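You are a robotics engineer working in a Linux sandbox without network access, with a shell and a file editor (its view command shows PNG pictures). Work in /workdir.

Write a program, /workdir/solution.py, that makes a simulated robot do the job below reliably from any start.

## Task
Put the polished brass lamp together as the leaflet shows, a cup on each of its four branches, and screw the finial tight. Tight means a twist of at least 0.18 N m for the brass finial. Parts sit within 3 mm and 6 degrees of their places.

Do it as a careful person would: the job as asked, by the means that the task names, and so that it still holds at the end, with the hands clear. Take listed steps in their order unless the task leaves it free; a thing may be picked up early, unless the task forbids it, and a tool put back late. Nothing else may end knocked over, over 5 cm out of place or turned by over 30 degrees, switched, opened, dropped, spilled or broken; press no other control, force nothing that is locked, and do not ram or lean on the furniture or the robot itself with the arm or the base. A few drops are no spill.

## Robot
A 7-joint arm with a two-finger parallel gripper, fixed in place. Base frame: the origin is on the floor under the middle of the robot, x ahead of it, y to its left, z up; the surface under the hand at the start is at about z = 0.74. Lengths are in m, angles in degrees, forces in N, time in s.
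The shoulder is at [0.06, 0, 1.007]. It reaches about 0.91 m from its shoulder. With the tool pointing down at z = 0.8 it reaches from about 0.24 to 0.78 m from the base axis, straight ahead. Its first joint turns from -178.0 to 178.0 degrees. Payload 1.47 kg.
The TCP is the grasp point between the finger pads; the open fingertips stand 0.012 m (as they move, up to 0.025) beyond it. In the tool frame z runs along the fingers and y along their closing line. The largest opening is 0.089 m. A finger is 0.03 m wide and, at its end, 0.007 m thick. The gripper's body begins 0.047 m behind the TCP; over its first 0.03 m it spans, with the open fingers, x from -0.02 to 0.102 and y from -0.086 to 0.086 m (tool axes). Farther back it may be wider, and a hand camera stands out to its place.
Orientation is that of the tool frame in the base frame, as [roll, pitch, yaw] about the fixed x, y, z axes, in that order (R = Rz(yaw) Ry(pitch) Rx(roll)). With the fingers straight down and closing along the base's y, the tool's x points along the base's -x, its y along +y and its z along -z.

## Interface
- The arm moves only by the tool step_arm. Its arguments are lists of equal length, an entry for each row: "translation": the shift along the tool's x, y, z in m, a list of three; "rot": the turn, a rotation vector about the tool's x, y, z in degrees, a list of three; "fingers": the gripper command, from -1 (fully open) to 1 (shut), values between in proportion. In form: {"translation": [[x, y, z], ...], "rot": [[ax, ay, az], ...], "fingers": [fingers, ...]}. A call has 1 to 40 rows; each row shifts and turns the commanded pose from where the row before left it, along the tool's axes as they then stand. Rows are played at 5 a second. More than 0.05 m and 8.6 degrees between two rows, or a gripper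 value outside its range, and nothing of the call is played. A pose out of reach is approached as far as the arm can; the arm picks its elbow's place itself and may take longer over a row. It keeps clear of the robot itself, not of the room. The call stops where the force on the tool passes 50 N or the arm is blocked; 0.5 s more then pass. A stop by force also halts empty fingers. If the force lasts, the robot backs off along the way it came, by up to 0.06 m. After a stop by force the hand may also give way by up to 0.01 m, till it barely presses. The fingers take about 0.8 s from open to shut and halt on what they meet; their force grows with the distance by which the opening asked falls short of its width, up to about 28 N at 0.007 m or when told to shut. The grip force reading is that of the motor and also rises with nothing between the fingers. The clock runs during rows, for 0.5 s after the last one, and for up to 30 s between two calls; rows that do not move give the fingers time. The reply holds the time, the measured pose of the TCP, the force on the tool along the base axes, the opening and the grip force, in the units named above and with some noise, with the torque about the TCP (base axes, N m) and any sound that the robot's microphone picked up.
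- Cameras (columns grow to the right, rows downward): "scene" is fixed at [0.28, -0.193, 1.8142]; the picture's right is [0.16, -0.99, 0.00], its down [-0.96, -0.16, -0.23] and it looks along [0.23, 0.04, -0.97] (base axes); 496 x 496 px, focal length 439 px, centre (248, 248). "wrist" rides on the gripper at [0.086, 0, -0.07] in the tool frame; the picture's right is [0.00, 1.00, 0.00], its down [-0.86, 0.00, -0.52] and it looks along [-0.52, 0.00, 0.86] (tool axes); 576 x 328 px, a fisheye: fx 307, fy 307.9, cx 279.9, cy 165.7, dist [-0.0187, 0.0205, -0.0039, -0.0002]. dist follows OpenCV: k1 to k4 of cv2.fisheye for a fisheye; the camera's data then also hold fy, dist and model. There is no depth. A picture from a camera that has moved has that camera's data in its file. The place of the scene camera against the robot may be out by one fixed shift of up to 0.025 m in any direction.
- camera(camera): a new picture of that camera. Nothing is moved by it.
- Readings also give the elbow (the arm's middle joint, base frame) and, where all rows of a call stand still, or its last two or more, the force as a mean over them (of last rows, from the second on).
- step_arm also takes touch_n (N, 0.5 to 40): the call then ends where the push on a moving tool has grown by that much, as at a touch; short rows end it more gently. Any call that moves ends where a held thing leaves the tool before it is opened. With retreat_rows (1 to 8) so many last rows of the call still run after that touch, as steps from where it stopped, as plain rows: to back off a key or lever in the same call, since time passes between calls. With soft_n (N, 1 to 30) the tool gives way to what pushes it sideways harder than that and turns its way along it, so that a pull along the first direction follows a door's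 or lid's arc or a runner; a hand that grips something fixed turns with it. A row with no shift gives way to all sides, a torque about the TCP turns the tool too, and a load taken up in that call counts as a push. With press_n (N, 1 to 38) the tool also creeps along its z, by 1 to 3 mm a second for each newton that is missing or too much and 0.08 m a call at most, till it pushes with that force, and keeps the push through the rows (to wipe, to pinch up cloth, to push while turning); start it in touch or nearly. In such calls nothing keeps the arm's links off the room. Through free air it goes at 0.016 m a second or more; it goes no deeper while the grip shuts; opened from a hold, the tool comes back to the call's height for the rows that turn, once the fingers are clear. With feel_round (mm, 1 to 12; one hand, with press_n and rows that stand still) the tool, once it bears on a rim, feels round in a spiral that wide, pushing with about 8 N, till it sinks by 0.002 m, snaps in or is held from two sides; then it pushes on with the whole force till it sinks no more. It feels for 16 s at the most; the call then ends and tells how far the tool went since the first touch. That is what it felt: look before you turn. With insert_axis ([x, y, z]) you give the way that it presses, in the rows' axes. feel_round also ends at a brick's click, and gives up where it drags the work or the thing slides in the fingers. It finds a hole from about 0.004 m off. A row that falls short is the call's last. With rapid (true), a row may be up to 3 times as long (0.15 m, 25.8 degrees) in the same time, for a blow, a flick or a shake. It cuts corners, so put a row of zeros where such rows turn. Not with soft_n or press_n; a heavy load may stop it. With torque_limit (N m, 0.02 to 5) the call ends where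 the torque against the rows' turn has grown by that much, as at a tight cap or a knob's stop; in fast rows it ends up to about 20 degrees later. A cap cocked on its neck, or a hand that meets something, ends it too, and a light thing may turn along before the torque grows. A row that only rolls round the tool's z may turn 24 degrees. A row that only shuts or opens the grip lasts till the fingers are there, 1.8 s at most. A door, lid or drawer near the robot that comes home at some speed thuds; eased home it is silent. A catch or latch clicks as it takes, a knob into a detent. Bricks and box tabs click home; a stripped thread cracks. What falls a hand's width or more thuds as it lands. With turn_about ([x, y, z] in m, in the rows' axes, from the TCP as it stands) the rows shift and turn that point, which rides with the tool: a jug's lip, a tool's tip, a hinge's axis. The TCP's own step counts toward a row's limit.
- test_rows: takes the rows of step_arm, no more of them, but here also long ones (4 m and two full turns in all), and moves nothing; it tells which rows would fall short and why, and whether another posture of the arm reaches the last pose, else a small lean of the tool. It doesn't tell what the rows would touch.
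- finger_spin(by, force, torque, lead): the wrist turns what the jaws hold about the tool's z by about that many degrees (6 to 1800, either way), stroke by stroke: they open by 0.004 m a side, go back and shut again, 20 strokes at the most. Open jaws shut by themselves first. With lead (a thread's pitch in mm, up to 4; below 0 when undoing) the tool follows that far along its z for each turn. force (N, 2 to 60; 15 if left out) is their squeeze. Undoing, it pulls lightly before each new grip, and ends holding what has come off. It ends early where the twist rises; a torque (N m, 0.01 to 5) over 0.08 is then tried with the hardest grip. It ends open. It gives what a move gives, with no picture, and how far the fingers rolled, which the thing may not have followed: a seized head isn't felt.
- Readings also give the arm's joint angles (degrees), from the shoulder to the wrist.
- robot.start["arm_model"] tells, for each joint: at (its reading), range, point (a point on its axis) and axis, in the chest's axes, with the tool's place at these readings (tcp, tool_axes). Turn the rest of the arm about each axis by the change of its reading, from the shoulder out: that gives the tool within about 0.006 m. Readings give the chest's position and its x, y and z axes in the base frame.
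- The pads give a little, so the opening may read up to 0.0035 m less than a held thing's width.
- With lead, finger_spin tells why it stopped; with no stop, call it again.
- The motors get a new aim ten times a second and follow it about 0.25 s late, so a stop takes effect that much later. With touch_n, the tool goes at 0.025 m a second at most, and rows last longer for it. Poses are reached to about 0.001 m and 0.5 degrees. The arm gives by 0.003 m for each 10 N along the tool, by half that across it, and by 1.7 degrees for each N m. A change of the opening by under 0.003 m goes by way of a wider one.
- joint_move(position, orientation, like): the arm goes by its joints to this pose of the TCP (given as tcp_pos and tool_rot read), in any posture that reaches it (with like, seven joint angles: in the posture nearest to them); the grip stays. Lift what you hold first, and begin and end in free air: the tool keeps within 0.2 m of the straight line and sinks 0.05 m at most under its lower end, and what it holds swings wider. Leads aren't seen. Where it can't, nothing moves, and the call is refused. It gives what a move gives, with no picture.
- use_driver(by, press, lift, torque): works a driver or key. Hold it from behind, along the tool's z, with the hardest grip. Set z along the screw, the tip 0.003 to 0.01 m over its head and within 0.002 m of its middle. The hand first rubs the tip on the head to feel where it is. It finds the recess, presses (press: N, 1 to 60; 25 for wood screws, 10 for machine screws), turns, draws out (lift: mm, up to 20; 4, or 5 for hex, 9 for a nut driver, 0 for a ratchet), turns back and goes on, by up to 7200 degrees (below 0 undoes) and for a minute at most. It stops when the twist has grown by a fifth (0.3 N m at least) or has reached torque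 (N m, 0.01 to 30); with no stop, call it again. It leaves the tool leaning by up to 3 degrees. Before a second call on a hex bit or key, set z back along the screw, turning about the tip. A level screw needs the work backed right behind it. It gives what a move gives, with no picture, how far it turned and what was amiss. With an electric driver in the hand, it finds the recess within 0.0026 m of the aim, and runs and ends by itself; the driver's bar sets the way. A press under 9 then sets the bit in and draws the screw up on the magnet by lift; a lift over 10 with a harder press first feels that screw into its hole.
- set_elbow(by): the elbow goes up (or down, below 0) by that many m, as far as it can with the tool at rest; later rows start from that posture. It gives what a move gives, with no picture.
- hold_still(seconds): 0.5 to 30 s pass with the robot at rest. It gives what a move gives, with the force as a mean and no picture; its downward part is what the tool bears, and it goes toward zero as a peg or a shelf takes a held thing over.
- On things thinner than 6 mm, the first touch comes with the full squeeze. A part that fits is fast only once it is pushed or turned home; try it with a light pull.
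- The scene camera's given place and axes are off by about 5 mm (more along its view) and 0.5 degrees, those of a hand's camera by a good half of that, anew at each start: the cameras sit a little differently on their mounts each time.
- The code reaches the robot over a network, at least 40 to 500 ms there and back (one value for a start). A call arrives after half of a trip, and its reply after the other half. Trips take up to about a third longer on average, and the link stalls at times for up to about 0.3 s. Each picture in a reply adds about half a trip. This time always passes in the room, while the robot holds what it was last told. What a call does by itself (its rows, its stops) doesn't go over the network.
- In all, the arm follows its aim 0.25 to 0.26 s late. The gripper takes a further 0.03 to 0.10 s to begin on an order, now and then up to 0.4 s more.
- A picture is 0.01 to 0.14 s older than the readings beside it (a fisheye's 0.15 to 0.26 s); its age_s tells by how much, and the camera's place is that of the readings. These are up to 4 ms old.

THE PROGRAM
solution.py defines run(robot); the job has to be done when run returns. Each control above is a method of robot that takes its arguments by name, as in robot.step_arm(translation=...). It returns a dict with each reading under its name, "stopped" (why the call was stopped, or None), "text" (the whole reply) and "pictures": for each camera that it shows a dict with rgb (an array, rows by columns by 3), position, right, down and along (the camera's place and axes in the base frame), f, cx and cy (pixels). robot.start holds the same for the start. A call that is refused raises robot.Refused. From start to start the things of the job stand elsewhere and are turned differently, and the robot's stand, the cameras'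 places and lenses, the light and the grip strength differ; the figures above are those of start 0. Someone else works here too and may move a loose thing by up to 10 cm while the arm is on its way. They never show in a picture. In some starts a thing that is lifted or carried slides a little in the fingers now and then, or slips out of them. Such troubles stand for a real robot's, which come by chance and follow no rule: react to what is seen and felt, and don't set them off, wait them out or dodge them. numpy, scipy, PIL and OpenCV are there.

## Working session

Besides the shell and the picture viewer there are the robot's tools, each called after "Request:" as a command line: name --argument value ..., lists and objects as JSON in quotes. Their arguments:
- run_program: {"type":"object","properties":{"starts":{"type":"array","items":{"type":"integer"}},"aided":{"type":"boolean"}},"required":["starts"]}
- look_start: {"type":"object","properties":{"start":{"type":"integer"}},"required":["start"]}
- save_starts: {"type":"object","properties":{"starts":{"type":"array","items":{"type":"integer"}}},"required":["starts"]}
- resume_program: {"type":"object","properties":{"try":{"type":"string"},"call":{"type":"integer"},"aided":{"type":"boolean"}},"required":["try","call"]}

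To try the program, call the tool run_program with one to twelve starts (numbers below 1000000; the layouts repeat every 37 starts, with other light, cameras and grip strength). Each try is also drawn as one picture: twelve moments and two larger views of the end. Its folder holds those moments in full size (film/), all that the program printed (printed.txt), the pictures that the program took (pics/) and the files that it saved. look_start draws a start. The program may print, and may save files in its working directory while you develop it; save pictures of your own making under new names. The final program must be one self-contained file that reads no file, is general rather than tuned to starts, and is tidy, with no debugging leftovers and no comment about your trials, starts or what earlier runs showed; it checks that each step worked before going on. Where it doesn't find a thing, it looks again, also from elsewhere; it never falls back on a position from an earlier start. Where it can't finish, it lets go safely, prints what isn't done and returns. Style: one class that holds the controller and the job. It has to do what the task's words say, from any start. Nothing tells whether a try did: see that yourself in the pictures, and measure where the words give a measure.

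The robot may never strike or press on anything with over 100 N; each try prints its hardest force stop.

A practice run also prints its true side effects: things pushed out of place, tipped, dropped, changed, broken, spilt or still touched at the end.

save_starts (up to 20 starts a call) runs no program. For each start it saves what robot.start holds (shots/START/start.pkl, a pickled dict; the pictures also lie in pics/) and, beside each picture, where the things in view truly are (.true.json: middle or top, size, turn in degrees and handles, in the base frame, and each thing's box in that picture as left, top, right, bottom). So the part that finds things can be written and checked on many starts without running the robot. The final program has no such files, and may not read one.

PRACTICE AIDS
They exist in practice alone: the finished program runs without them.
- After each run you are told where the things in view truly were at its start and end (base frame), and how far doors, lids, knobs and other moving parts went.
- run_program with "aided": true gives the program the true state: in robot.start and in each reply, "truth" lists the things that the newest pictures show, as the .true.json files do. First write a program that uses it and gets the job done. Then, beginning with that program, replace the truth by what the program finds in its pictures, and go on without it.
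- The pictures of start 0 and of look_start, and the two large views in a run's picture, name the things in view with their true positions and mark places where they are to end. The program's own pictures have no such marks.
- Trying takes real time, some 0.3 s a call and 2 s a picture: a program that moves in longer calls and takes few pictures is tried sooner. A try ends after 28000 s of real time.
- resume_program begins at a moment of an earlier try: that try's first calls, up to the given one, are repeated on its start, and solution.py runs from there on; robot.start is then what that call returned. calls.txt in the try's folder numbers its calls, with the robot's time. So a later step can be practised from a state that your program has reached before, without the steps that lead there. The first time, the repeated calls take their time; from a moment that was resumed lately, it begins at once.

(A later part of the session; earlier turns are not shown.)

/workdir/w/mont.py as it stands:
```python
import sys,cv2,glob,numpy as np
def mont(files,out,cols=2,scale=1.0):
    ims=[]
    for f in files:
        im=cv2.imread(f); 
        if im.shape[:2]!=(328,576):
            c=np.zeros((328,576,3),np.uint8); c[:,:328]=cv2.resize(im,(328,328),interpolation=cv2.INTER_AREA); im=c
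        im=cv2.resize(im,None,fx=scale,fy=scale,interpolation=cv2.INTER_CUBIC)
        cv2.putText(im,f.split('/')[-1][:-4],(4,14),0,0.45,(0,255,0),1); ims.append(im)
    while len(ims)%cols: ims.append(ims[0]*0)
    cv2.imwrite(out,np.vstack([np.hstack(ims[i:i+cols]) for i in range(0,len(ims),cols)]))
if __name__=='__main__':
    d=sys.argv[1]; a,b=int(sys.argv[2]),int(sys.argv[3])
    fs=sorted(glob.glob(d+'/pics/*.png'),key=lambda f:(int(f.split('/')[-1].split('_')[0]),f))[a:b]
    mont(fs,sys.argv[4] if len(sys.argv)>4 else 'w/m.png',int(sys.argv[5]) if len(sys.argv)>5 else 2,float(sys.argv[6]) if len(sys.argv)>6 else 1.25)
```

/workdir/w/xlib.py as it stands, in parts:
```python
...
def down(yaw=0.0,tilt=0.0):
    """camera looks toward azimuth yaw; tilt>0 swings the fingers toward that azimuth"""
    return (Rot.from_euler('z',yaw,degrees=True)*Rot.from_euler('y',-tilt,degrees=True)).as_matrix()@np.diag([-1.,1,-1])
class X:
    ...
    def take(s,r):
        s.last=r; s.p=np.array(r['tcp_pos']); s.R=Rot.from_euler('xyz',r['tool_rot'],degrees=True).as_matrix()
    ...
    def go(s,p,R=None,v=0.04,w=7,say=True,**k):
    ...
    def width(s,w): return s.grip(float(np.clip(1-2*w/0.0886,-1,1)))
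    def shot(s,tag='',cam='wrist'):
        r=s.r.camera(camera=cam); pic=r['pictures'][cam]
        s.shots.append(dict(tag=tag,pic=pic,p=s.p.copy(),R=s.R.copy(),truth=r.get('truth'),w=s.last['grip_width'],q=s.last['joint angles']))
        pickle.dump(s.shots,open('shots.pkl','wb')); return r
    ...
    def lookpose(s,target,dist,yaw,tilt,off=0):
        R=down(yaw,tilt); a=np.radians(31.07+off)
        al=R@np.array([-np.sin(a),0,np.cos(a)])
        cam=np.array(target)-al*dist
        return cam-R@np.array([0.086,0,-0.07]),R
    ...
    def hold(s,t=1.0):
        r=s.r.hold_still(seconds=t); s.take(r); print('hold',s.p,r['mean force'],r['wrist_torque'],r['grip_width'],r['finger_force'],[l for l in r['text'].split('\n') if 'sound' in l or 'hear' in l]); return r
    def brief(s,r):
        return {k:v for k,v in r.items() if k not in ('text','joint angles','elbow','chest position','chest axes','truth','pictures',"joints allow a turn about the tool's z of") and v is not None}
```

View /workdir/w/m0.png

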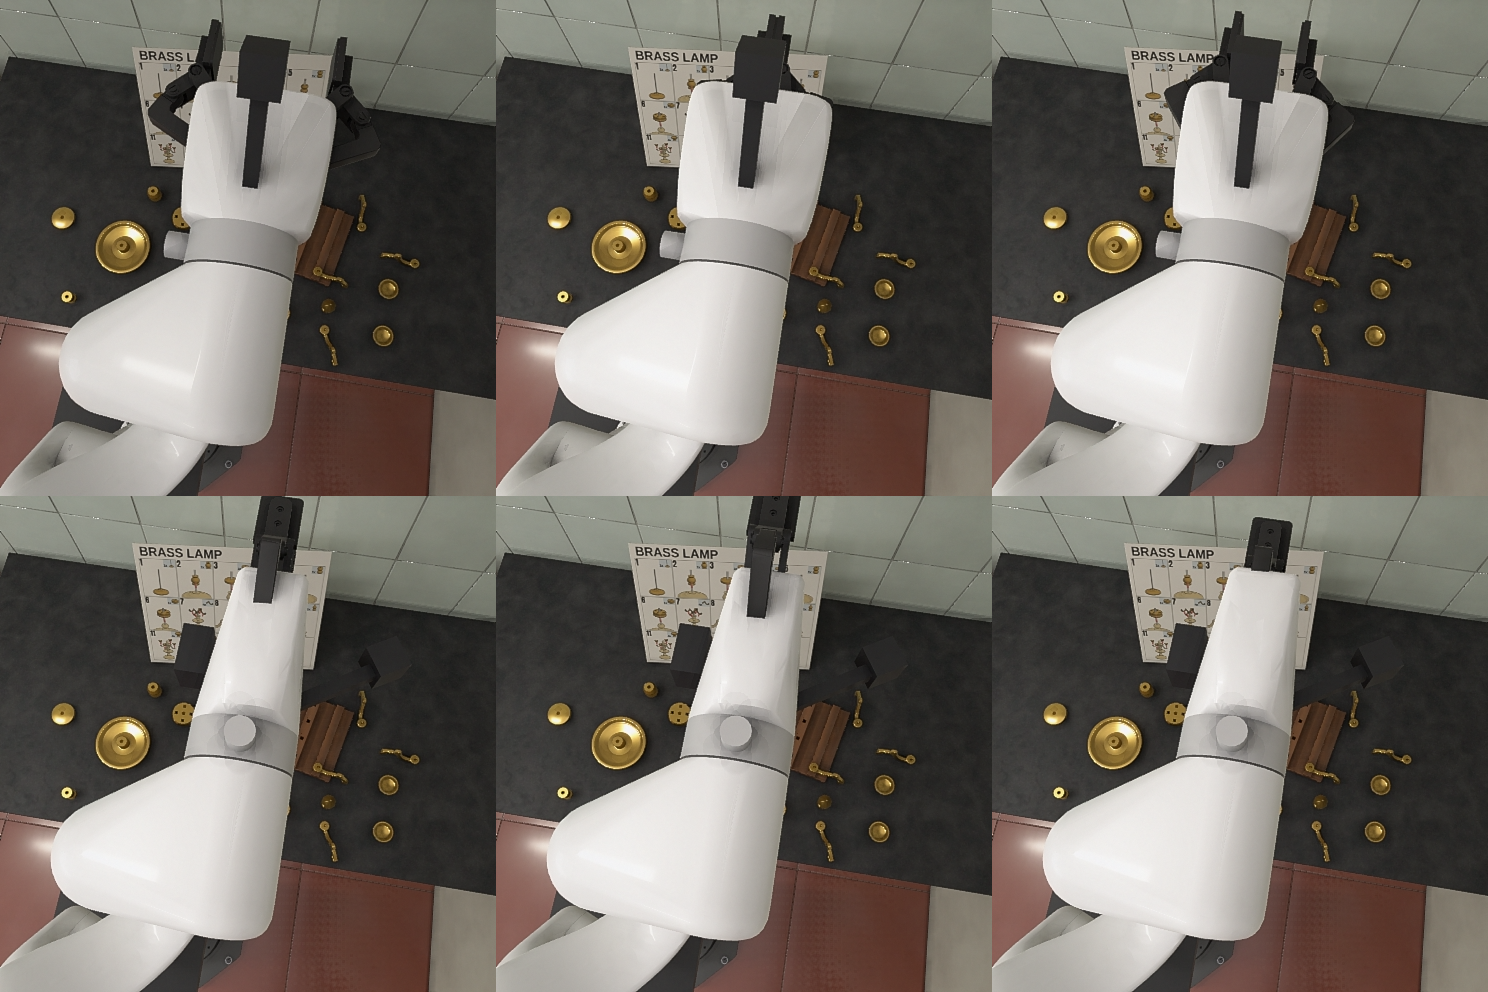

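View /workdir/w/m1.png

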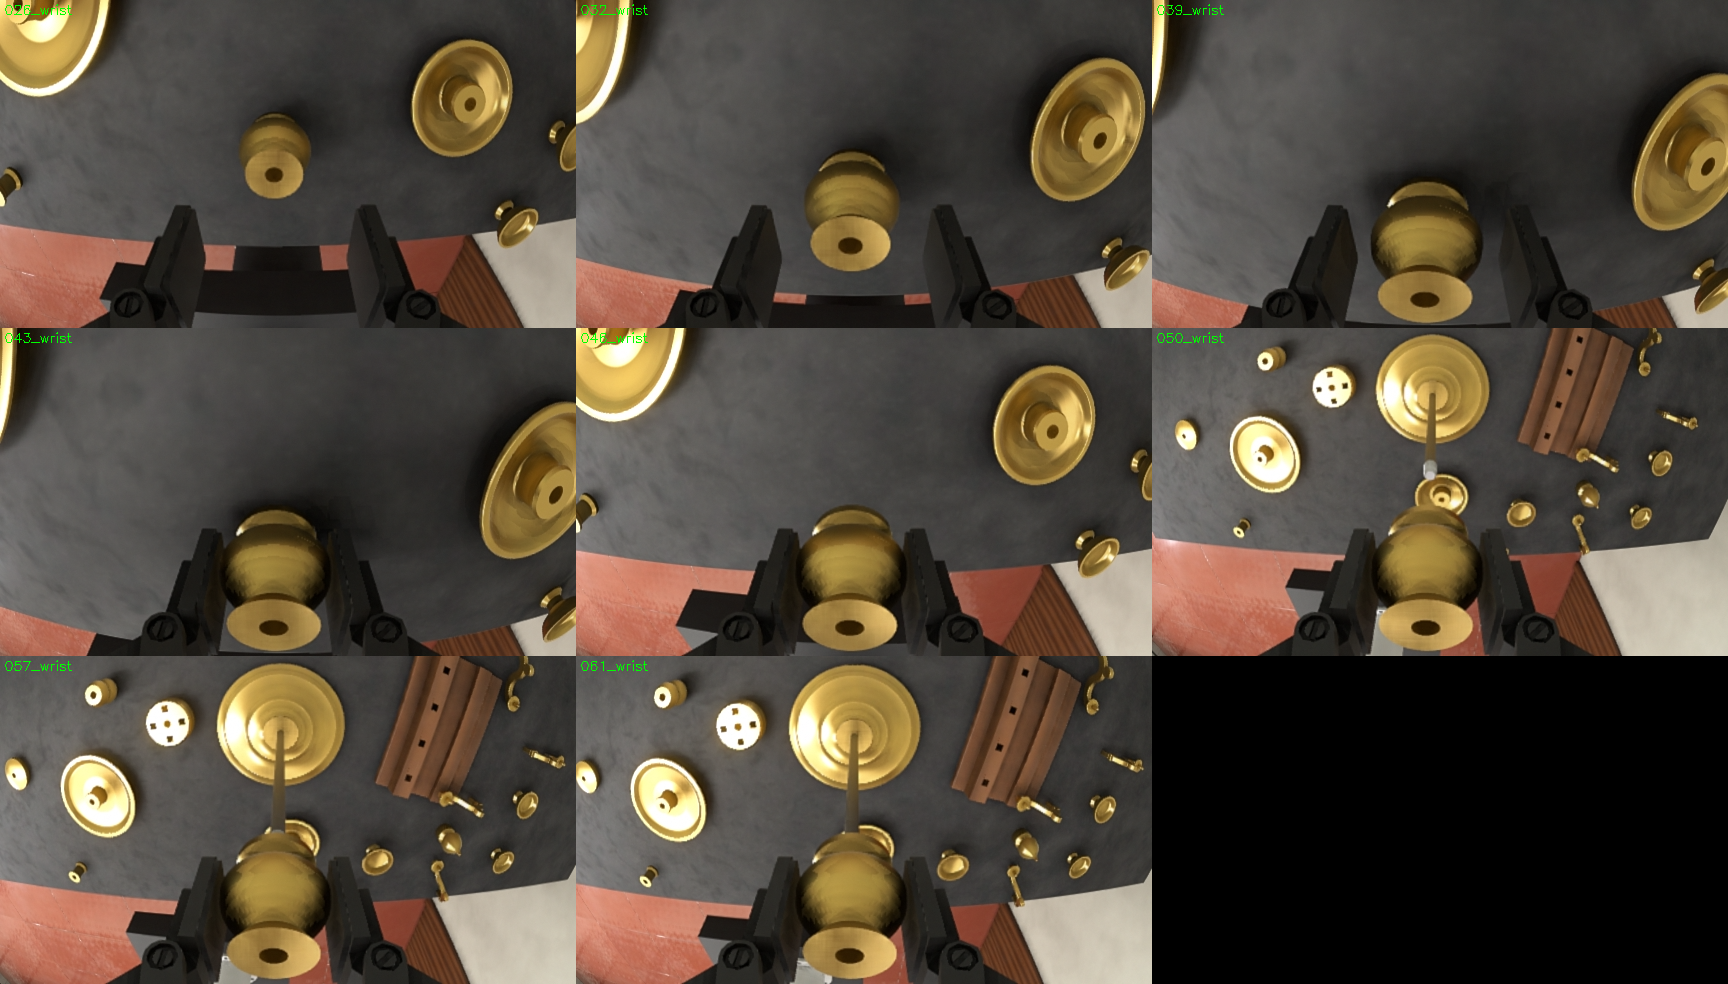

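```bash
cd /workdir; cat > w/t3.py <<'E'
import pickle, numpy as np, cv2
S=pickle.load(open('runs/007_start0/shots.pkl','rb'))
out=[]
for k,plane in ((3,'x'),(0,'y')):
    s=S[k]; p=s['pic']; im=np.ascontiguousarray(p['rgb'][:,:,::-1]); im=(255*(im/255.)**0.6).astype(np.uint8)
    Z=3; im=cv2.resize(im,None,fx=Z,fy=Z,interpolation=cv2.INTER_CUBIC)
    def pr(q):
        d=s['p']+s['R']@np.array(q)-p['position']; z=d@p['along']
        return (int(Z*(p['cx']+p['f']*(d@p['right'])/z)),int(Z*(p['cy']+p['f']*(d@p['down'])/z)))
    for a in np.arange(-0.1,0.121,0.02):
        for z in np.arange(-0.28,0.03,0.02):
            q=[a,0,z] if plane=='x' else [0,a,z]
            cv2.circle(im,pr(q),2,(0,0,255) if abs(a)<1e-6 or abs(z+0.1)<1e-6 else (0,255,0),-1)
            if abs(a+0.1)<1e-6: cv2.putText(im,f'{z:.2f}',pr(q),0,0.4,(0,255,255),1)
            if abs(z+0.16)<1e-6: cv2.putText(im,f'{a:.2f}',pr(q),0,0.4,(255,0,0),1)
    out.append(im[:1100,330:1300])
cv2.imwrite('w/a.png',np.hstack(out))
E
python3 w/t3.py
cat w/xlib.py > solution.py; cat >> solution.py <<'E'
def run(robot):
    x=X(robot); x.f=1
    r=robot.step_arm(translation=[[0,0,0]],rot=[[0,0,0]],fingers=[1],press_n=5,feel_round=3); x.take(r); print(r['text'])
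    x.cp=x.p.copy(); x.hold(); x.shot('in')
    r=x.go([x.p[0],x.p[1],0.975],v=0.004,touch_n=5); print(x.brief(r)); x.hold()
    for d in ([0.001,0,0],[-0.001,0,0],[-0.001,0,0],[0.001,0,0],[0,0.001,0],[0,-0.001,0],[0,-0.001,0],[0,0.001,0]):
        x.go(x.cp+d,say=False); x.hold()
    r=x.width(0.05); print(r['text']); x.hold(); x.shot('dropped')
    x.go(x.cp+[0,0,0.08]); x.shot('dropped')
E
```

```text
(no output)
```

View /workdir/w/a.png

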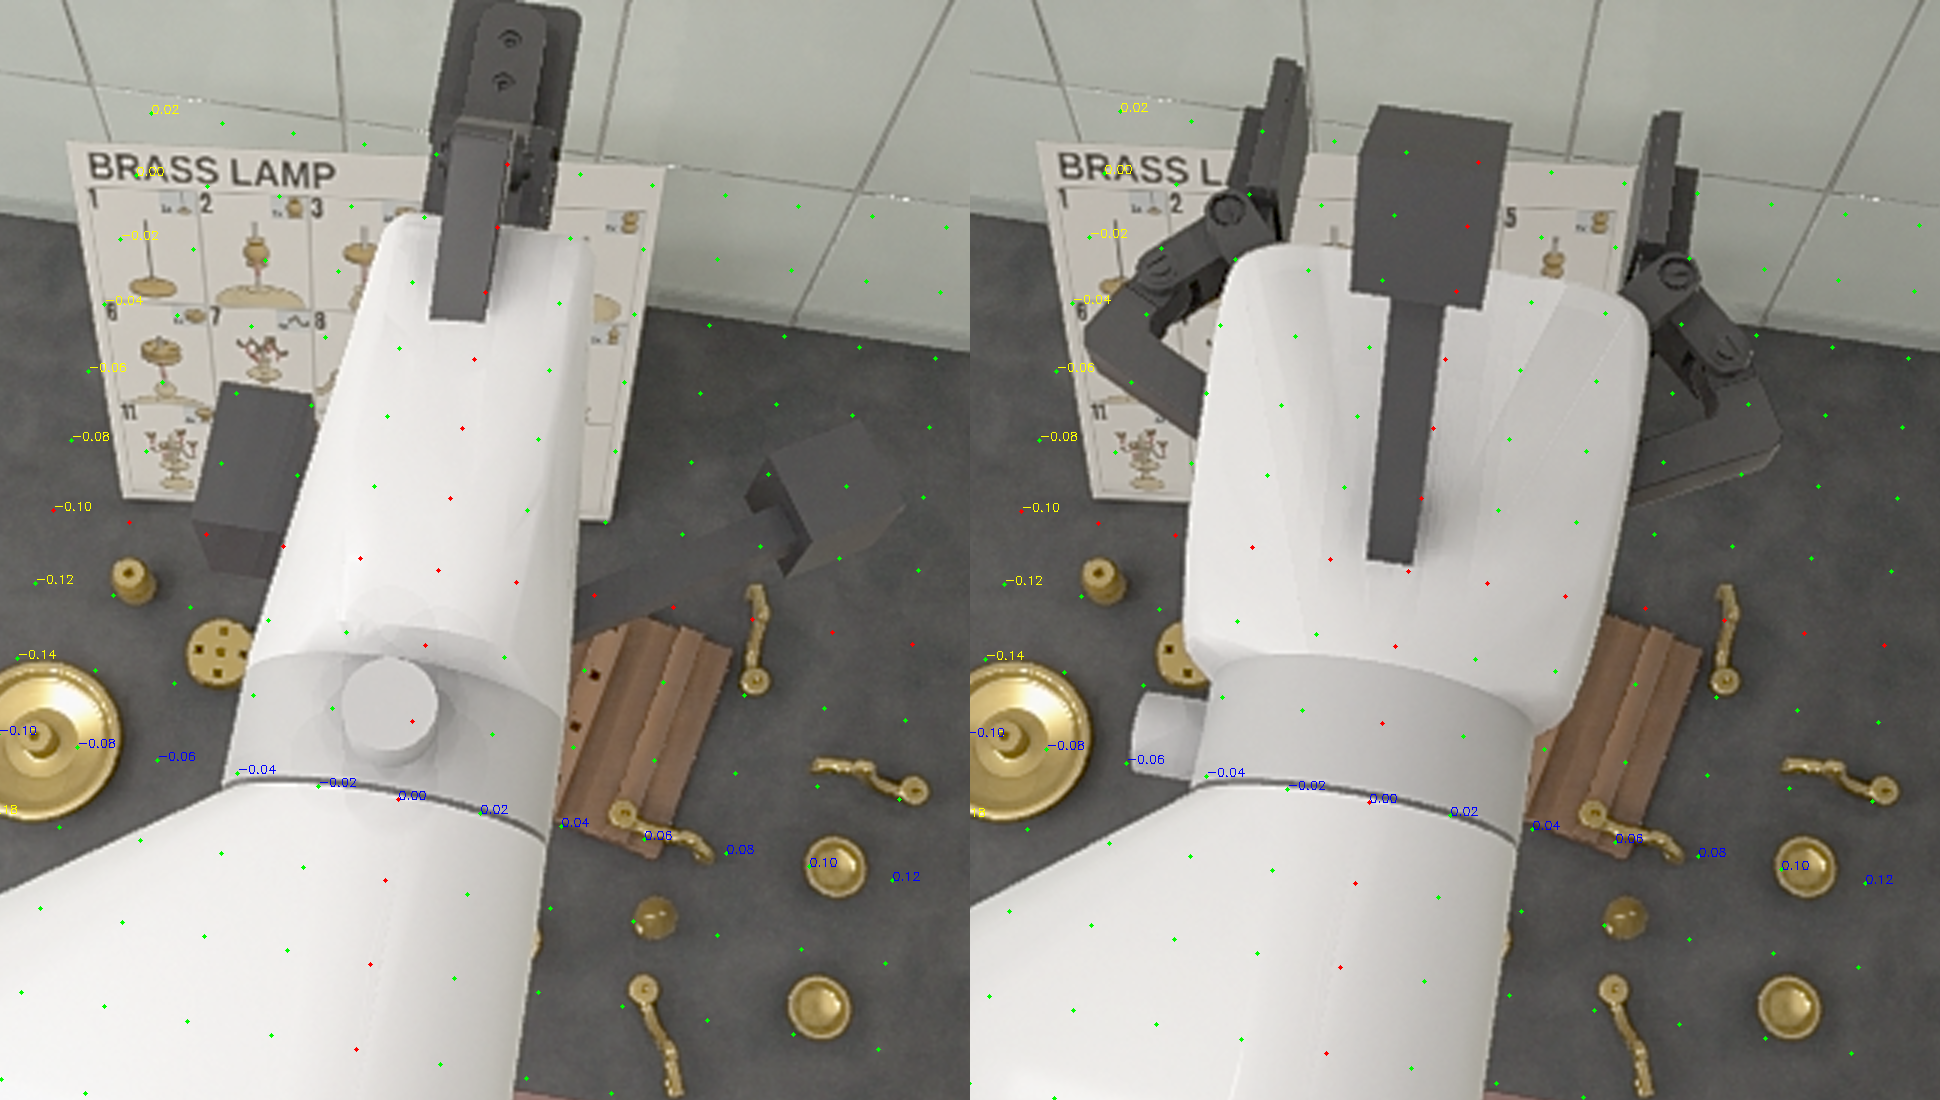

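Request:
resume_program --try "007_start0" --call 51 --aided true

```text
start 0: the program ran to its end; ended at 105 s after 26 calls; force stops 0; side effects: none; picture: runs/008_start0/film.png
truly, at the start (base frame, m): lamp foot middle [0.565, -0.113, 0.862], turned 6.0 degrees; vase stem middle [0.372, -0.004, 0.763], turned 115.0 degrees; brass collar middle [0.53, 0.318, 0.748], turned 135.0 degrees; large oil dish middle [0.482, 0.152, 0.753], turned 179.0 degrees; beaded stem middle [0.627, 0.103, 0.759], turned 6.0 degrees; branch ring middle [0.578, 0.019, 0.75], turned 3.0 degrees; slim stem middle [0.339, 0.248, 0.755], turned 84.0 degrees; small oil dish middle [0.405, -0.126, 0.75], turned -136.0 degrees; lamp branch middle [0.483, -0.358, 0.775], turned 75.0 degrees; oil cup middle [0.48, -0.495, 0.754], turned 174.0 degrees; lamp branch middle [0.329, -0.374, 0.763], turned 24.0 degrees; oil cup middle [0.3, -0.218, 0.754], turned -91.0 degrees; lamp branch middle [0.557, -0.52, 0.763], turned -95.0 degrees; oil cup middle [0.383, -0.25, 0.754], turned 68.0 degrees; lamp branch middle [0.661, -0.416, 0.763], turned -173.0 degrees; oil cup middle [0.369, -0.492, 0.754], turned 74.0 degrees
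truly, at the end (base frame, m): lamp foot middle [0.565, -0.113, 0.862], turned 6.0 degrees; vase stem middle [0.565, -0.113, 0.797], turned 101.0 degrees; brass collar middle [0.53, 0.318, 0.748], turned 135.0 degrees; large oil dish middle [0.482, 0.152, 0.753], turned 179.0 degrees; beaded stem middle [0.627, 0.103, 0.759], turned 6.0 degrees; branch ring middle [0.578, 0.019, 0.75], turned 3.0 degrees; slim stem middle [0.339, 0.248, 0.755], turned 84.0 degrees; small oil dish middle [0.405, -0.126, 0.75], turned -136.0 degrees; lamp branch middle [0.483, -0.358, 0.775], turned 75.0 degrees; oil cup middle [0.48, -0.495, 0.754], turned 174.0 degrees; lamp branch middle [0.329, -0.374, 0.763], turned 24.0 degrees; oil cup middle [0.3, -0.218, 0.754], turned -91.0 degrees; lamp branch middle [0.557, -0.52, 0.763], turned -95.0 degrees; oil cup middle [0.383, -0.25, 0.754], turned 68.0 degrees; lamp branch middle [0.661, -0.416, 0.763], turned -173.0 degrees; oil cup middle [0.369, -0.492, 0.754], turned 74.0 degrees
 0.4]
contact_force: [0.5, -0.7, -3.0]
mean force: [-0.46, -0.1, -2.95]
wrist_torque: [-0.03, -0.01, -0.01]
grip_width: 0.0405
finger_force: 28.0
joint angles: [-22.8, 11.1, 10.8, 107.9, -2.2, 62.2, -11.5]
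elbow: [0.1627, -0.0315, 1.2836]
joints allow a turn about the tool's z of: [190.0, -170.0]
the tool went since the first touch: [-0.0018, 0.0002, -0.0794]
chest position: [-0.0001, -0.0002, 1.0069]
chest axes: [[1.0, 0.0, -0.0001], [0.0, 1.0, 0.0], [0.0001, 0.0, 1.0]]
hold [ 0.5638 -0.1134  0.9392] [0.03, -0.06, -3.05] [-0.01, 0.0, 0.01] 0.0405 27.1 []
go 79.2 [ 0.5638 -0.1134  0.975 ] err [-0.4  0.   0. ] [-0.   0.7  0. ] F [-0.2, -0.4, -3.2] w 0.0405 [-22.7, 9.4, 10.7, 104.1, -1.7, 67.6, -11.8] {}
{'t': 79.2, 'tcp_pos': [0.5634, -0.1134, 0.975], 'tool_rot': [-179.6, 0.9, 0.4], 'contact_force': [-0.2, -0.4, -3.2], 'wrist_torque': [0.0, -0.03, -0.02], 'grip_width': 0.0405, 'finger_force': 27.6}
hold [ 0.5634 -0.1134  0.9747] [-0.1, 0.11, -3.16] [0.01, -0.03, -0.02] 0.0405 28.2 []
hold [ 0.5644 -0.1133  0.9748] [-0.24, 0.0, -3.13] [0.02, -0.01, 0.0] 0.0405 28.0 []
hold [ 0.5633 -0.1126  0.9748] [0.34, -0.32, -2.9] [-0.03, 0.0, -0.01] 0.0405 27.6 []
hold [ 0.5631 -0.1127  0.9748] [2.55, -0.12, -3.68] [0.0, -0.08, 0.01] 0.0405 27.5 []
hold [ 0.5638 -0.113   0.9745] [0.22, 0.1, -3.0] [0.01, 0.01, 0.0] 0.0405 27.7 []
hold [ 0.5636 -0.1121  0.9747] [0.17, -0.17, -3.12] [-0.03, 0.0, 0.02] 0.0405 27.8 []
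hold [ 0.5638 -0.1133  0.9743] [-0.12, -0.16, -3.06] [0.01, 0.03, 0.01] 0.0405 27.8 []
hold [ 0.564  -0.1139  0.9743] [-0.09, 1.39, -2.66] [0.01, 0.03, 0.0] 0.0405 27.3 []
hold [ 0.564  -0.1138  0.9743] [-0.12, 0.4, -3.27] [0.01, -0.02, 0.04] 0.0405 27.8 []
grip -0.12866817155756216 0.0503 0.2 [-0.5, -0.4, 0.7] [-0.03, -0.08, -0.61] [ 0.5636 -0.1129  0.9747] None
t: 102.2
tcp_pos: [0.5636, -0.1129, 0.9747]
tool_rot: [-179.6, 0.9, 0.4]
contact_force: [-0.5, -0.4, 0.7]
mean force: [-0.03, -0.08, -0.61]
wrist_torque: [-0.02, -0.02, 0.03]
grip_width: 0.0503
finger_force: 0.2
joint angles: [-22.6, 9.5, 10.7, 104.1, -1.7, 67.6, -11.8]
elbow: [0.1524, -0.0283, 1.29]
joints allow a turn about the tool's z of: [190.0, -160.0]
chest position: [-0.0002, -0.0002, 1.0069]
chest axes: [[1.0, 0.0, 0.0], [0.0, 1.0, 0.0], [0.0, 0.0, 1.0]]
heard: thud
hold [ 0.5636 -0.1129  0.9745] [0.12, 0.0, -0.2] [0.04, 0.01, -0.04] 0.0503 0.1 []
go 105.1 [ 0.5638 -0.1134  1.055 ] err [-0.1  1.  -1.4] [-0.   0.7  0. ] F [-0.4, 0.0, 0.1] w 0.0503 [-22.2, 8.2, 10.5, 92.7, -1.3, 80.2, -12.0] {}
```

```bash
cd /workdir; cat w/xlib.py > solution.py; cat >> solution.py <<'E'
def run(robot):
    x=X(robot); t0=time.time()
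    r=robot.joint_move(position=[0.42,-0.1,1.1],orientation=[180,0,0],like=[0,0,0,100,0,80,0]); x.take(r); x.cp,x.cR=np.array([0.42,-0.1,1.1]),down(180,0); print(r['text'])
    def look(tag,c,dist,yaw,tilt,off,zmin=0.815,zs=0.9):
        p,R=x.lookpose(c,dist,yaw,tilt,off); p[2]=max(p[2],zmin)
        x.go([p[0],p[1],max(zs,p[2])],R,say=False); x.go(p,R); time.sleep(0.5); x.shot(tag); x.go([p[0],p[1],max(zs,p[2])],R,say=False)
    b=[0.399,-0.122,0.748]
    look('lie',b,0.115,157,-15,-16,0.79)
    look('lie',b,0.115,157,0,10,0.79)
    look('lie',b,0.115,67,0,5,0.79)
    look('lie',b,0.115,157,0,10,0.79)
    look('lie',b,0.115,247,0,5,0.79)
    look('lie',b,0.13,300,0,10,0.79)
    x.go([0.42,-0.15,0.95],down(200,0))
    b=[0.541,-0.205,0.78]
    look('rack',b,0.12,180,0,12,0.84)
    look('rack',b,0.12,180,15,12,0.84)
    look('rack',b,0.14,90,10,10,0.84)
    x.go([0.45,-0.15,1.08],down(90,0))
    c=[0.53,0,0.8]
    for yaw in (90,180,270):
        look('foot',c,0.36,yaw,0,-5,1.05,1.08)
    print(time.time()-t0)
E
```

```text
(no output)
```

Request:
run_program --starts '[3]' --aided true

```text
start 3: the program ran to its end; ended at 70 s after 51 calls; force stops 0; side effects: none; picture: runs/009_start3/film.png
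truly, at the start (base frame, m): lamp foot middle [0.53, 0.0, 0.862], turned -90.0 degrees; vase stem middle [0.322, 0.101, 0.763], turned -42.0 degrees; brass collar middle [0.486, 0.443, 0.748], turned 178.0 degrees; large oil dish middle [0.434, 0.263, 0.753], turned 138.0 degrees; beaded stem middle [0.399, 0.467, 0.759], turned 55.0 degrees; branch ring middle [0.592, 0.297, 0.75], turned 161.0 degrees; slim stem middle [0.619, 0.143, 0.755], turned 178.0 degrees; small oil dish middle [0.374, -0.013, 0.75], turned 146.0 degrees; lamp branch middle [0.576, -0.333, 0.763], turned -87.0 degrees; oil cup middle [0.654, 0.016, 0.754], turned 103.0 degrees; lamp branch middle [0.399, -0.122, 0.748], turned 67.0 degrees; oil cup middle [0.372, -0.268, 0.754], turned -87.0 degrees; lamp branch middle [0.541, -0.205, 0.78], turned -89.0 degrees; oil cup middle [0.33, -0.143, 0.754], turned -76.0 degrees; lamp branch middle [0.652, -0.287, 0.763], turned 8.0 degrees; oil cup middle [0.421, -0.343, 0.754], turned -151.0 degrees
truly, at the end (base frame, m): lamp foot middle [0.53, 0.0, 0.862], turned -90.0 degrees; vase stem middle [0.322, 0.101, 0.763], turned -42.0 degrees; brass collar middle [0.486, 0.443, 0.748], turned 178.0 degrees; large oil dish middle [0.434, 0.263, 0.753], turned 138.0 degrees; beaded stem middle [0.399, 0.467, 0.759], turned 55.0 degrees; branch ring middle [0.592, 0.297, 0.75], turned 161.0 degrees; slim stem middle [0.619, 0.143, 0.755], turned 178.0 degrees; small oil dish middle [0.374, -0.013, 0.75], turned 146.0 degrees; lamp branch middle [0.576, -0.333, 0.763], turned -87.0 degrees; oil cup middle [0.654, 0.016, 0.754], turned 103.0 degrees; lamp branch middle [0.399, -0.122, 0.748], turned 67.0 degrees; oil cup middle [0.372, -0.268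, 0.754], turned -87.0 degrees; lamp branch middle [0.541, -0.205, 0.78], turned -89.0 degrees; oil cup middle [0.33, -0.143, 0.754], turned -76.0 degrees; lamp branch middle [0.652, -0.287, 0.763], turned 8.0 degrees; oil cup middle [0.421, -0.343, 0.754], turned -151.0 degrees
t: 3.1
tcp_pos: [0.4198, -0.1, 1.1004]
tool_rot: [179.8, 0.0, -0.1]
contact_force: [0.0, 0.2, -0.6]
wrist_torque: [0.0, -0.02, -0.01]
grip_width: 0.0886
finger_force: 0.0
joint angles: [-16.4, -19.9, 0.8, 115.1, 0.1, 84.9, -15.5]
elbow: [0.0122, 0.017, 1.2994]
chest position: [0.0001, -0.0001, 1.0069]
chest axes: [[1.0, 0.0, 0.0], [0.0, 1.0, 0.0], [0.0, 0.0, 1.0]]
go 6.1 [ 0.3393 -0.0967  0.79  ] err [ 0.5  2.1 -0.9] [-0.14  0.17  0.15] F [0.5, -0.1, 0.0] w 0.0886 [-23.1, -16.4, 5.9, 176.2, 0.6, 5.4, 5.1] {}
go 10.2 [ 0.3894 -0.1179  0.79  ] err [ 0.3  0.8 -0.7] [0.26 0.11 0.2 ] F [0.6, -0.5, 0.2] w 0.0886 [-21.4, -1.6, 1.9, 153.4, 0.5, 28.4, 2.8] {}
go 16.4 [ 0.4061 -0.1052  0.79  ] err [ 0.3  1.  -1.2] [0.08 0.18 0.2 ] F [-0.8, -0.5, -0.1] w 0.0886 [-35.2, 0.5, 18.4, 151.0, -0.2, 28.8, 96.1] {}
go 22.8 [ 0.3894 -0.1179  0.79  ] err [ 0.2  0.4 -0.5] [0.04 0.09 0.  ] F [0.5, -0.3, -0.2] w 0.0886 [-21.4, -1.7, 1.8, 153.4, 0.1, 28.4, 3.3] {}
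go 29.1 [ 0.3919 -0.1388  0.79  ] err [ 0.  -0.7  0.6] [-0.01  0.22  0.1 ] F [0.8, -0.8, 0.5] w 0.0886 [-11.0, -0.1, -11.7, 151.3, -0.3, 29.0, -89.6] {}
go 34.5 [ 0.3993 -0.1225  0.79  ] err [-1.2  0.2 -0.3] [-0.15  0.26 -0.  ] F [-0.7, -0.1, 0.3] w 0.0886 [-1.2, -0.1, -18.6, 151.4, -0.5, 28.8, -139.4] {}
go 40.0 [ 0.42 -0.15  0.95] err [ 0.2  0.2 -0.1] [-0.22  0.03  0.1 ] F [-0.1, 0.2, 0.0] w 0.0886 [-14.6, -14.2, -7.5, 134.7, -2.3, 59.4, -40.7] {}
go 42.8 [ 0.5369 -0.205   0.84  ] err [ 0.1  0.  -0.3] [ 0.2 -0.1  0.1] F [-0.4, 0.5, -1.1] w 0.0886 [-15.8, 18.7, -8.0, 115.4, 3.8, 46.2, -26.1] {}
go 46.6 [ 0.5417 -0.205   0.84  ] err [ 0.3 -1.   1. ] [ 0.  -0.1  0.1] F [0.4, -0.2, 0.4] w 0.0886 [-16.1, 29.0, -5.8, 97.4, -2.9, 67.6, -20.2] {}
go 52.4 [ 0.541  -0.2171  0.84  ] err [ 1.6 -0.6  0.1] [ 0.2  -0.2  -0.04] F [-0.1, -0.9, 1.1] w 0.0886 [-13.1, 24.0, -16.1, 107.4, 18.9, 55.6, 50.2] {}
go 55.8 [ 0.45 -0.15  1.08] err [-0.5  0.3 -1.9] [-0.1 -0.1  0.1] F [0.0, 0.4, 0.1] w 0.0886 [-5.5, -12.5, -13.7, 111.5, -3.0, 80.5, 71.5] {}
go 57.7 [ 0.53   -0.0722  1.0534] err [0.4 0.8 0.3] [-0.   0.   0.1] F [-1.0, -0.8, 0.1] w 0.0886 [-0.8, -0.8, -7.7, 103.6, -0.1, 77.2, 81.3] {}
go 63.2 [ 0.6022 -0.      1.0534] err [ 0.4 -1.5 -0.4] [-0.1  0.1 -0.1] F [0.7, -0.1, -0.5] w 0.0886 [0.3, 12.9, -0.4, 86.7, 0.0, 80.5, -0.1] {}
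go 68.8 [0.53   0.0722 1.0534] err [ 0.8 -0.4  0. ] [ 0.2 -0.1 -0. ] F [0.5, -0.1, 0.0] w 0.0886 [1.6, -0.7, 7.0, 103.5, 0.3, 77.1, -81.5] {}
77.80559134483337
```

```bash
cd /workdir; python3 w/mont.py runs/009_start3 2 20 w/m1.png 3 1.1
```

```text
(no output)
```

View /workdir/w/m1.png

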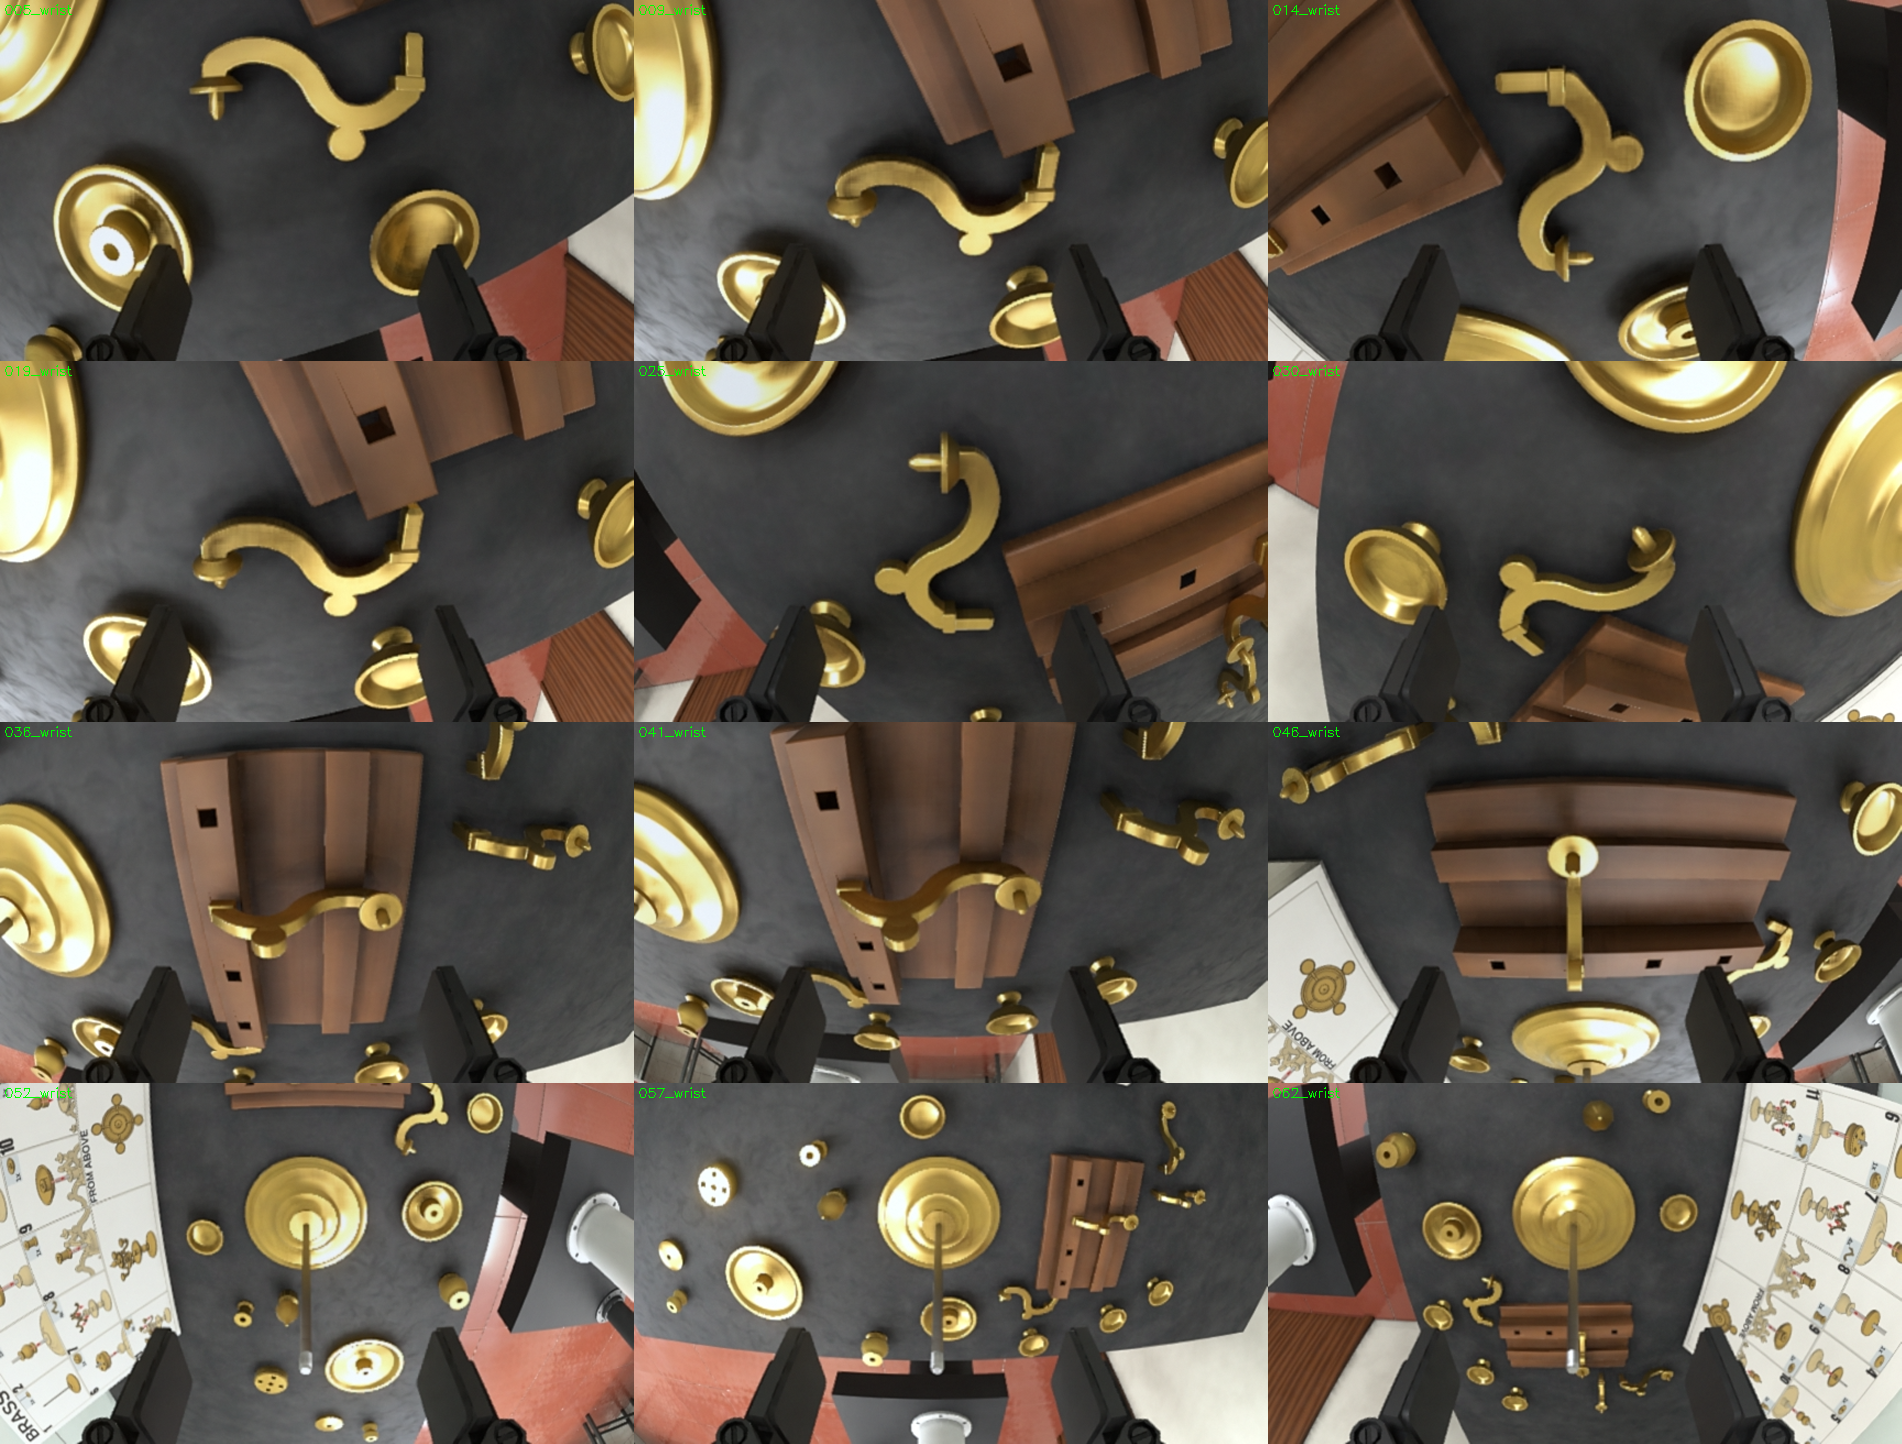

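```bash
cd /workdir; python3 -c "
import cv2, numpy as np
a=cv2.imread('runs/009_start3/pics/005_wrist.png')[15:160,165:400]
b=cv2.imread('runs/007_start0/pics/050_wrist.png')[120:328,200:350]
c=cv2.imread('runs/004_start0/pics/062_wrist.png')[20:160,210:340]
a=cv2.resize(a,None,fx=5,fy=5,interpolation=cv2.INTER_NEAREST);b=cv2.resize(b,None,fx=3.5,fy=3.5,interpolation=cv2.INTER_NEAREST)
o=np.zeros((730,1175+530,3),np.uint8); o[:725,:1175]=a; o[:728,1178:1178+525]=b
cv2.imwrite('w/a.png',o)
im=cv2.imread('runs/004_start0/pics/062_wrist.png'); print(im[70,215:232,::-1].T)
im=cv2.imread('runs/009_start3/pics/005_wrist.png'); print(im[130,292:308,::-1].T)
"
```

```text
[[31 30 31 32 32 34 38 40 42 47 55 57 57 54 53 50 55]
 [29 29 30 31 30 31 34 33 33 37 42 43 43 40 39 36 41]
 [29 28 29 29 29 27 26 20 16 16 19 19 18 15 15 12 16]]
[[ 42  41  41  40  45  69 116 171 210 221 220 220 220 220 221 221]
 [ 39  39  39  38  40  58  98 150 188 199 197 196 195 195 196 196]
 [ 40  39  38  36  32  37  58  90 115 120 115 113 112 111 111 111]]
```

View /workdir/w/a.png

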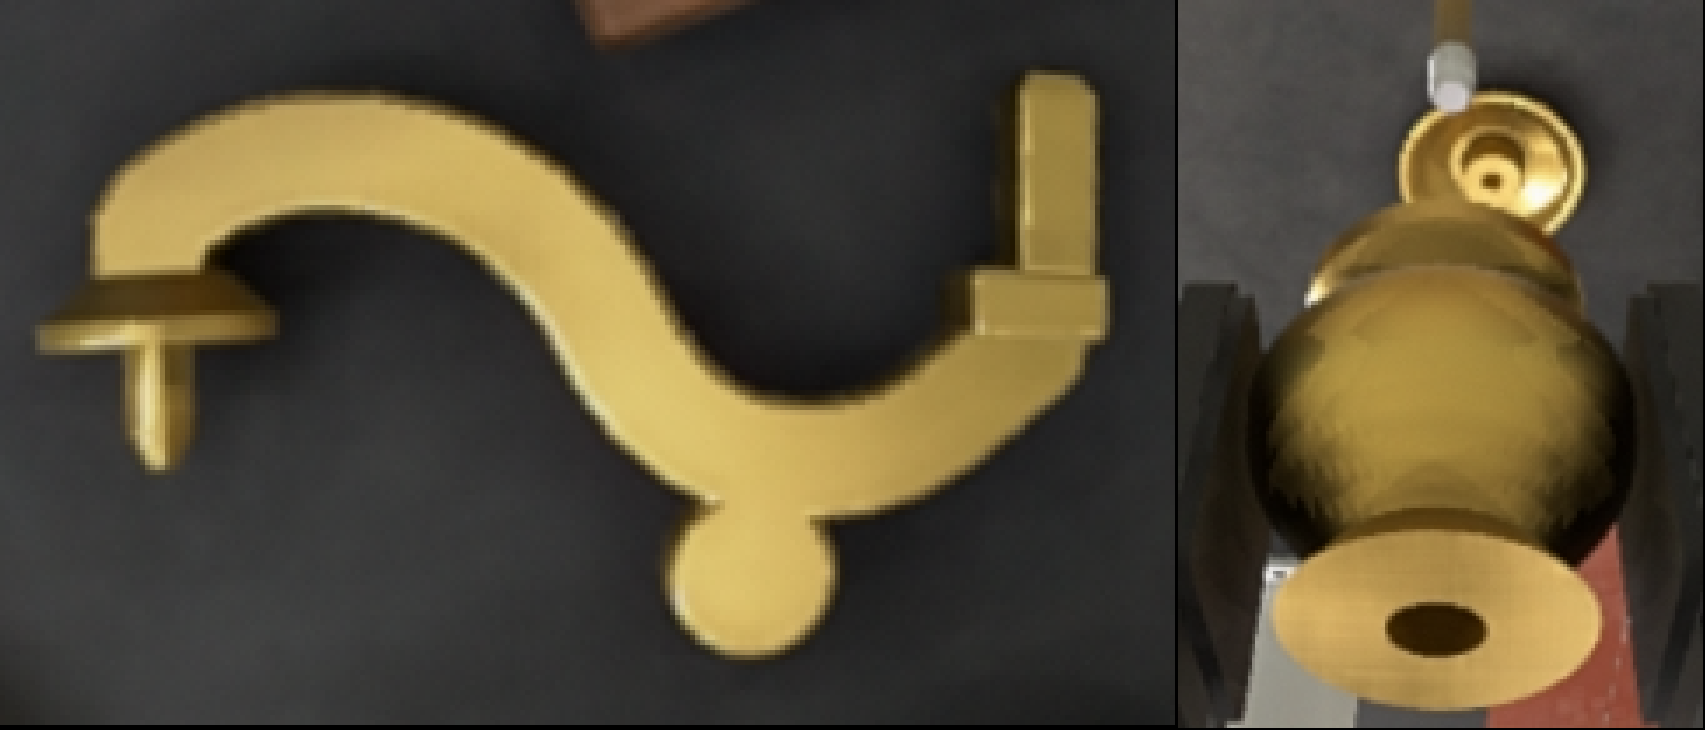

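```bash
cd /workdir; python3 -c "
import cv2, numpy as np, json, pickle
for t in json.load(open('shots/19/pics/000_scene.true.json'))['things']+json.load(open('shots/19/pics/000_wrist.true.json'))['things']: print(t['name'],t['centre'],t['yaw'],end='; ')
a=cv2.imread('shots/19/pics/000_scene.png'); b=cv2.imread('shots/19/pics/000_wrist.png')
o=np.zeros((496,1072,3),np.uint8); o[:,:496]=a; o[:328,496:]=b
cv2.imwrite('w/a.png',cv2.resize(o,None,fx=1.5,fy=1.5,interpolation=cv2.INTER_CUBIC))
"
```

```text
lamp foot [0.534, 0.005, 0.862] -95.0; vase stem [0.375, 0.11, 0.763] -76.0; brass collar [0.336, 0.335, 0.748] 135.0; large oil dish [0.482, 0.281, 0.753] -148.0; beaded stem [0.39, 0.461, 0.759] 78.0; branch ring [0.657, 0.257, 0.75] -86.0; slim stem [0.504, 0.155, 0.755] -110.0; small oil dish [0.348, -0.005, 0.75] -122.0; lamp branch [0.667, -0.209, 0.763] -74.0; oil cup [0.457, -0.444, 0.754] -175.0; lamp branch [0.328, -0.236, 0.763] -22.0; oil cup [0.55, -0.421, 0.754] -153.0; lamp branch [0.672, -0.313, 0.763] 32.0; oil cup [0.354, -0.435, 0.754] -179.0; lamp branch [0.663, 0.056, 0.763] 62.0; oil cup [0.453, -0.325, 0.754] 145.0; lamp foot [0.534, 0.005, 0.862] -95.0; vase stem [0.375, 0.11, 0.763] -76.0; brass collar [0.336, 0.335, 0.748] 135.0; large oil dish [0.482, 0.281, 0.753] -148.0; beaded stem [0.39, 0.461, 0.759] 78.0; branch ring [0.657, 0.257, 0.75] -86.0; slim stem [0.504, 0.155, 0.755] -110.0; small oil dish [0.348, -0.005, 0.75] -122.0; lamp branch [0.667, -0.209, 0.763] -74.0; oil cup [0.457, -0.444, 0.754] -175.0; lamp branch [0.328, -0.236, 0.763] -22.0; oil cup [0.55, -0.421, 0.754] -153.0; lamp branch [0.672, -0.313, 0.763] 32.0; oil cup [0.354, -0.435, 0.754] -179.0; lamp branch [0.663, 0.056, 0.763] 62.0; oil cup [0.453, -0.325, 0.754] 145.0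; 
```

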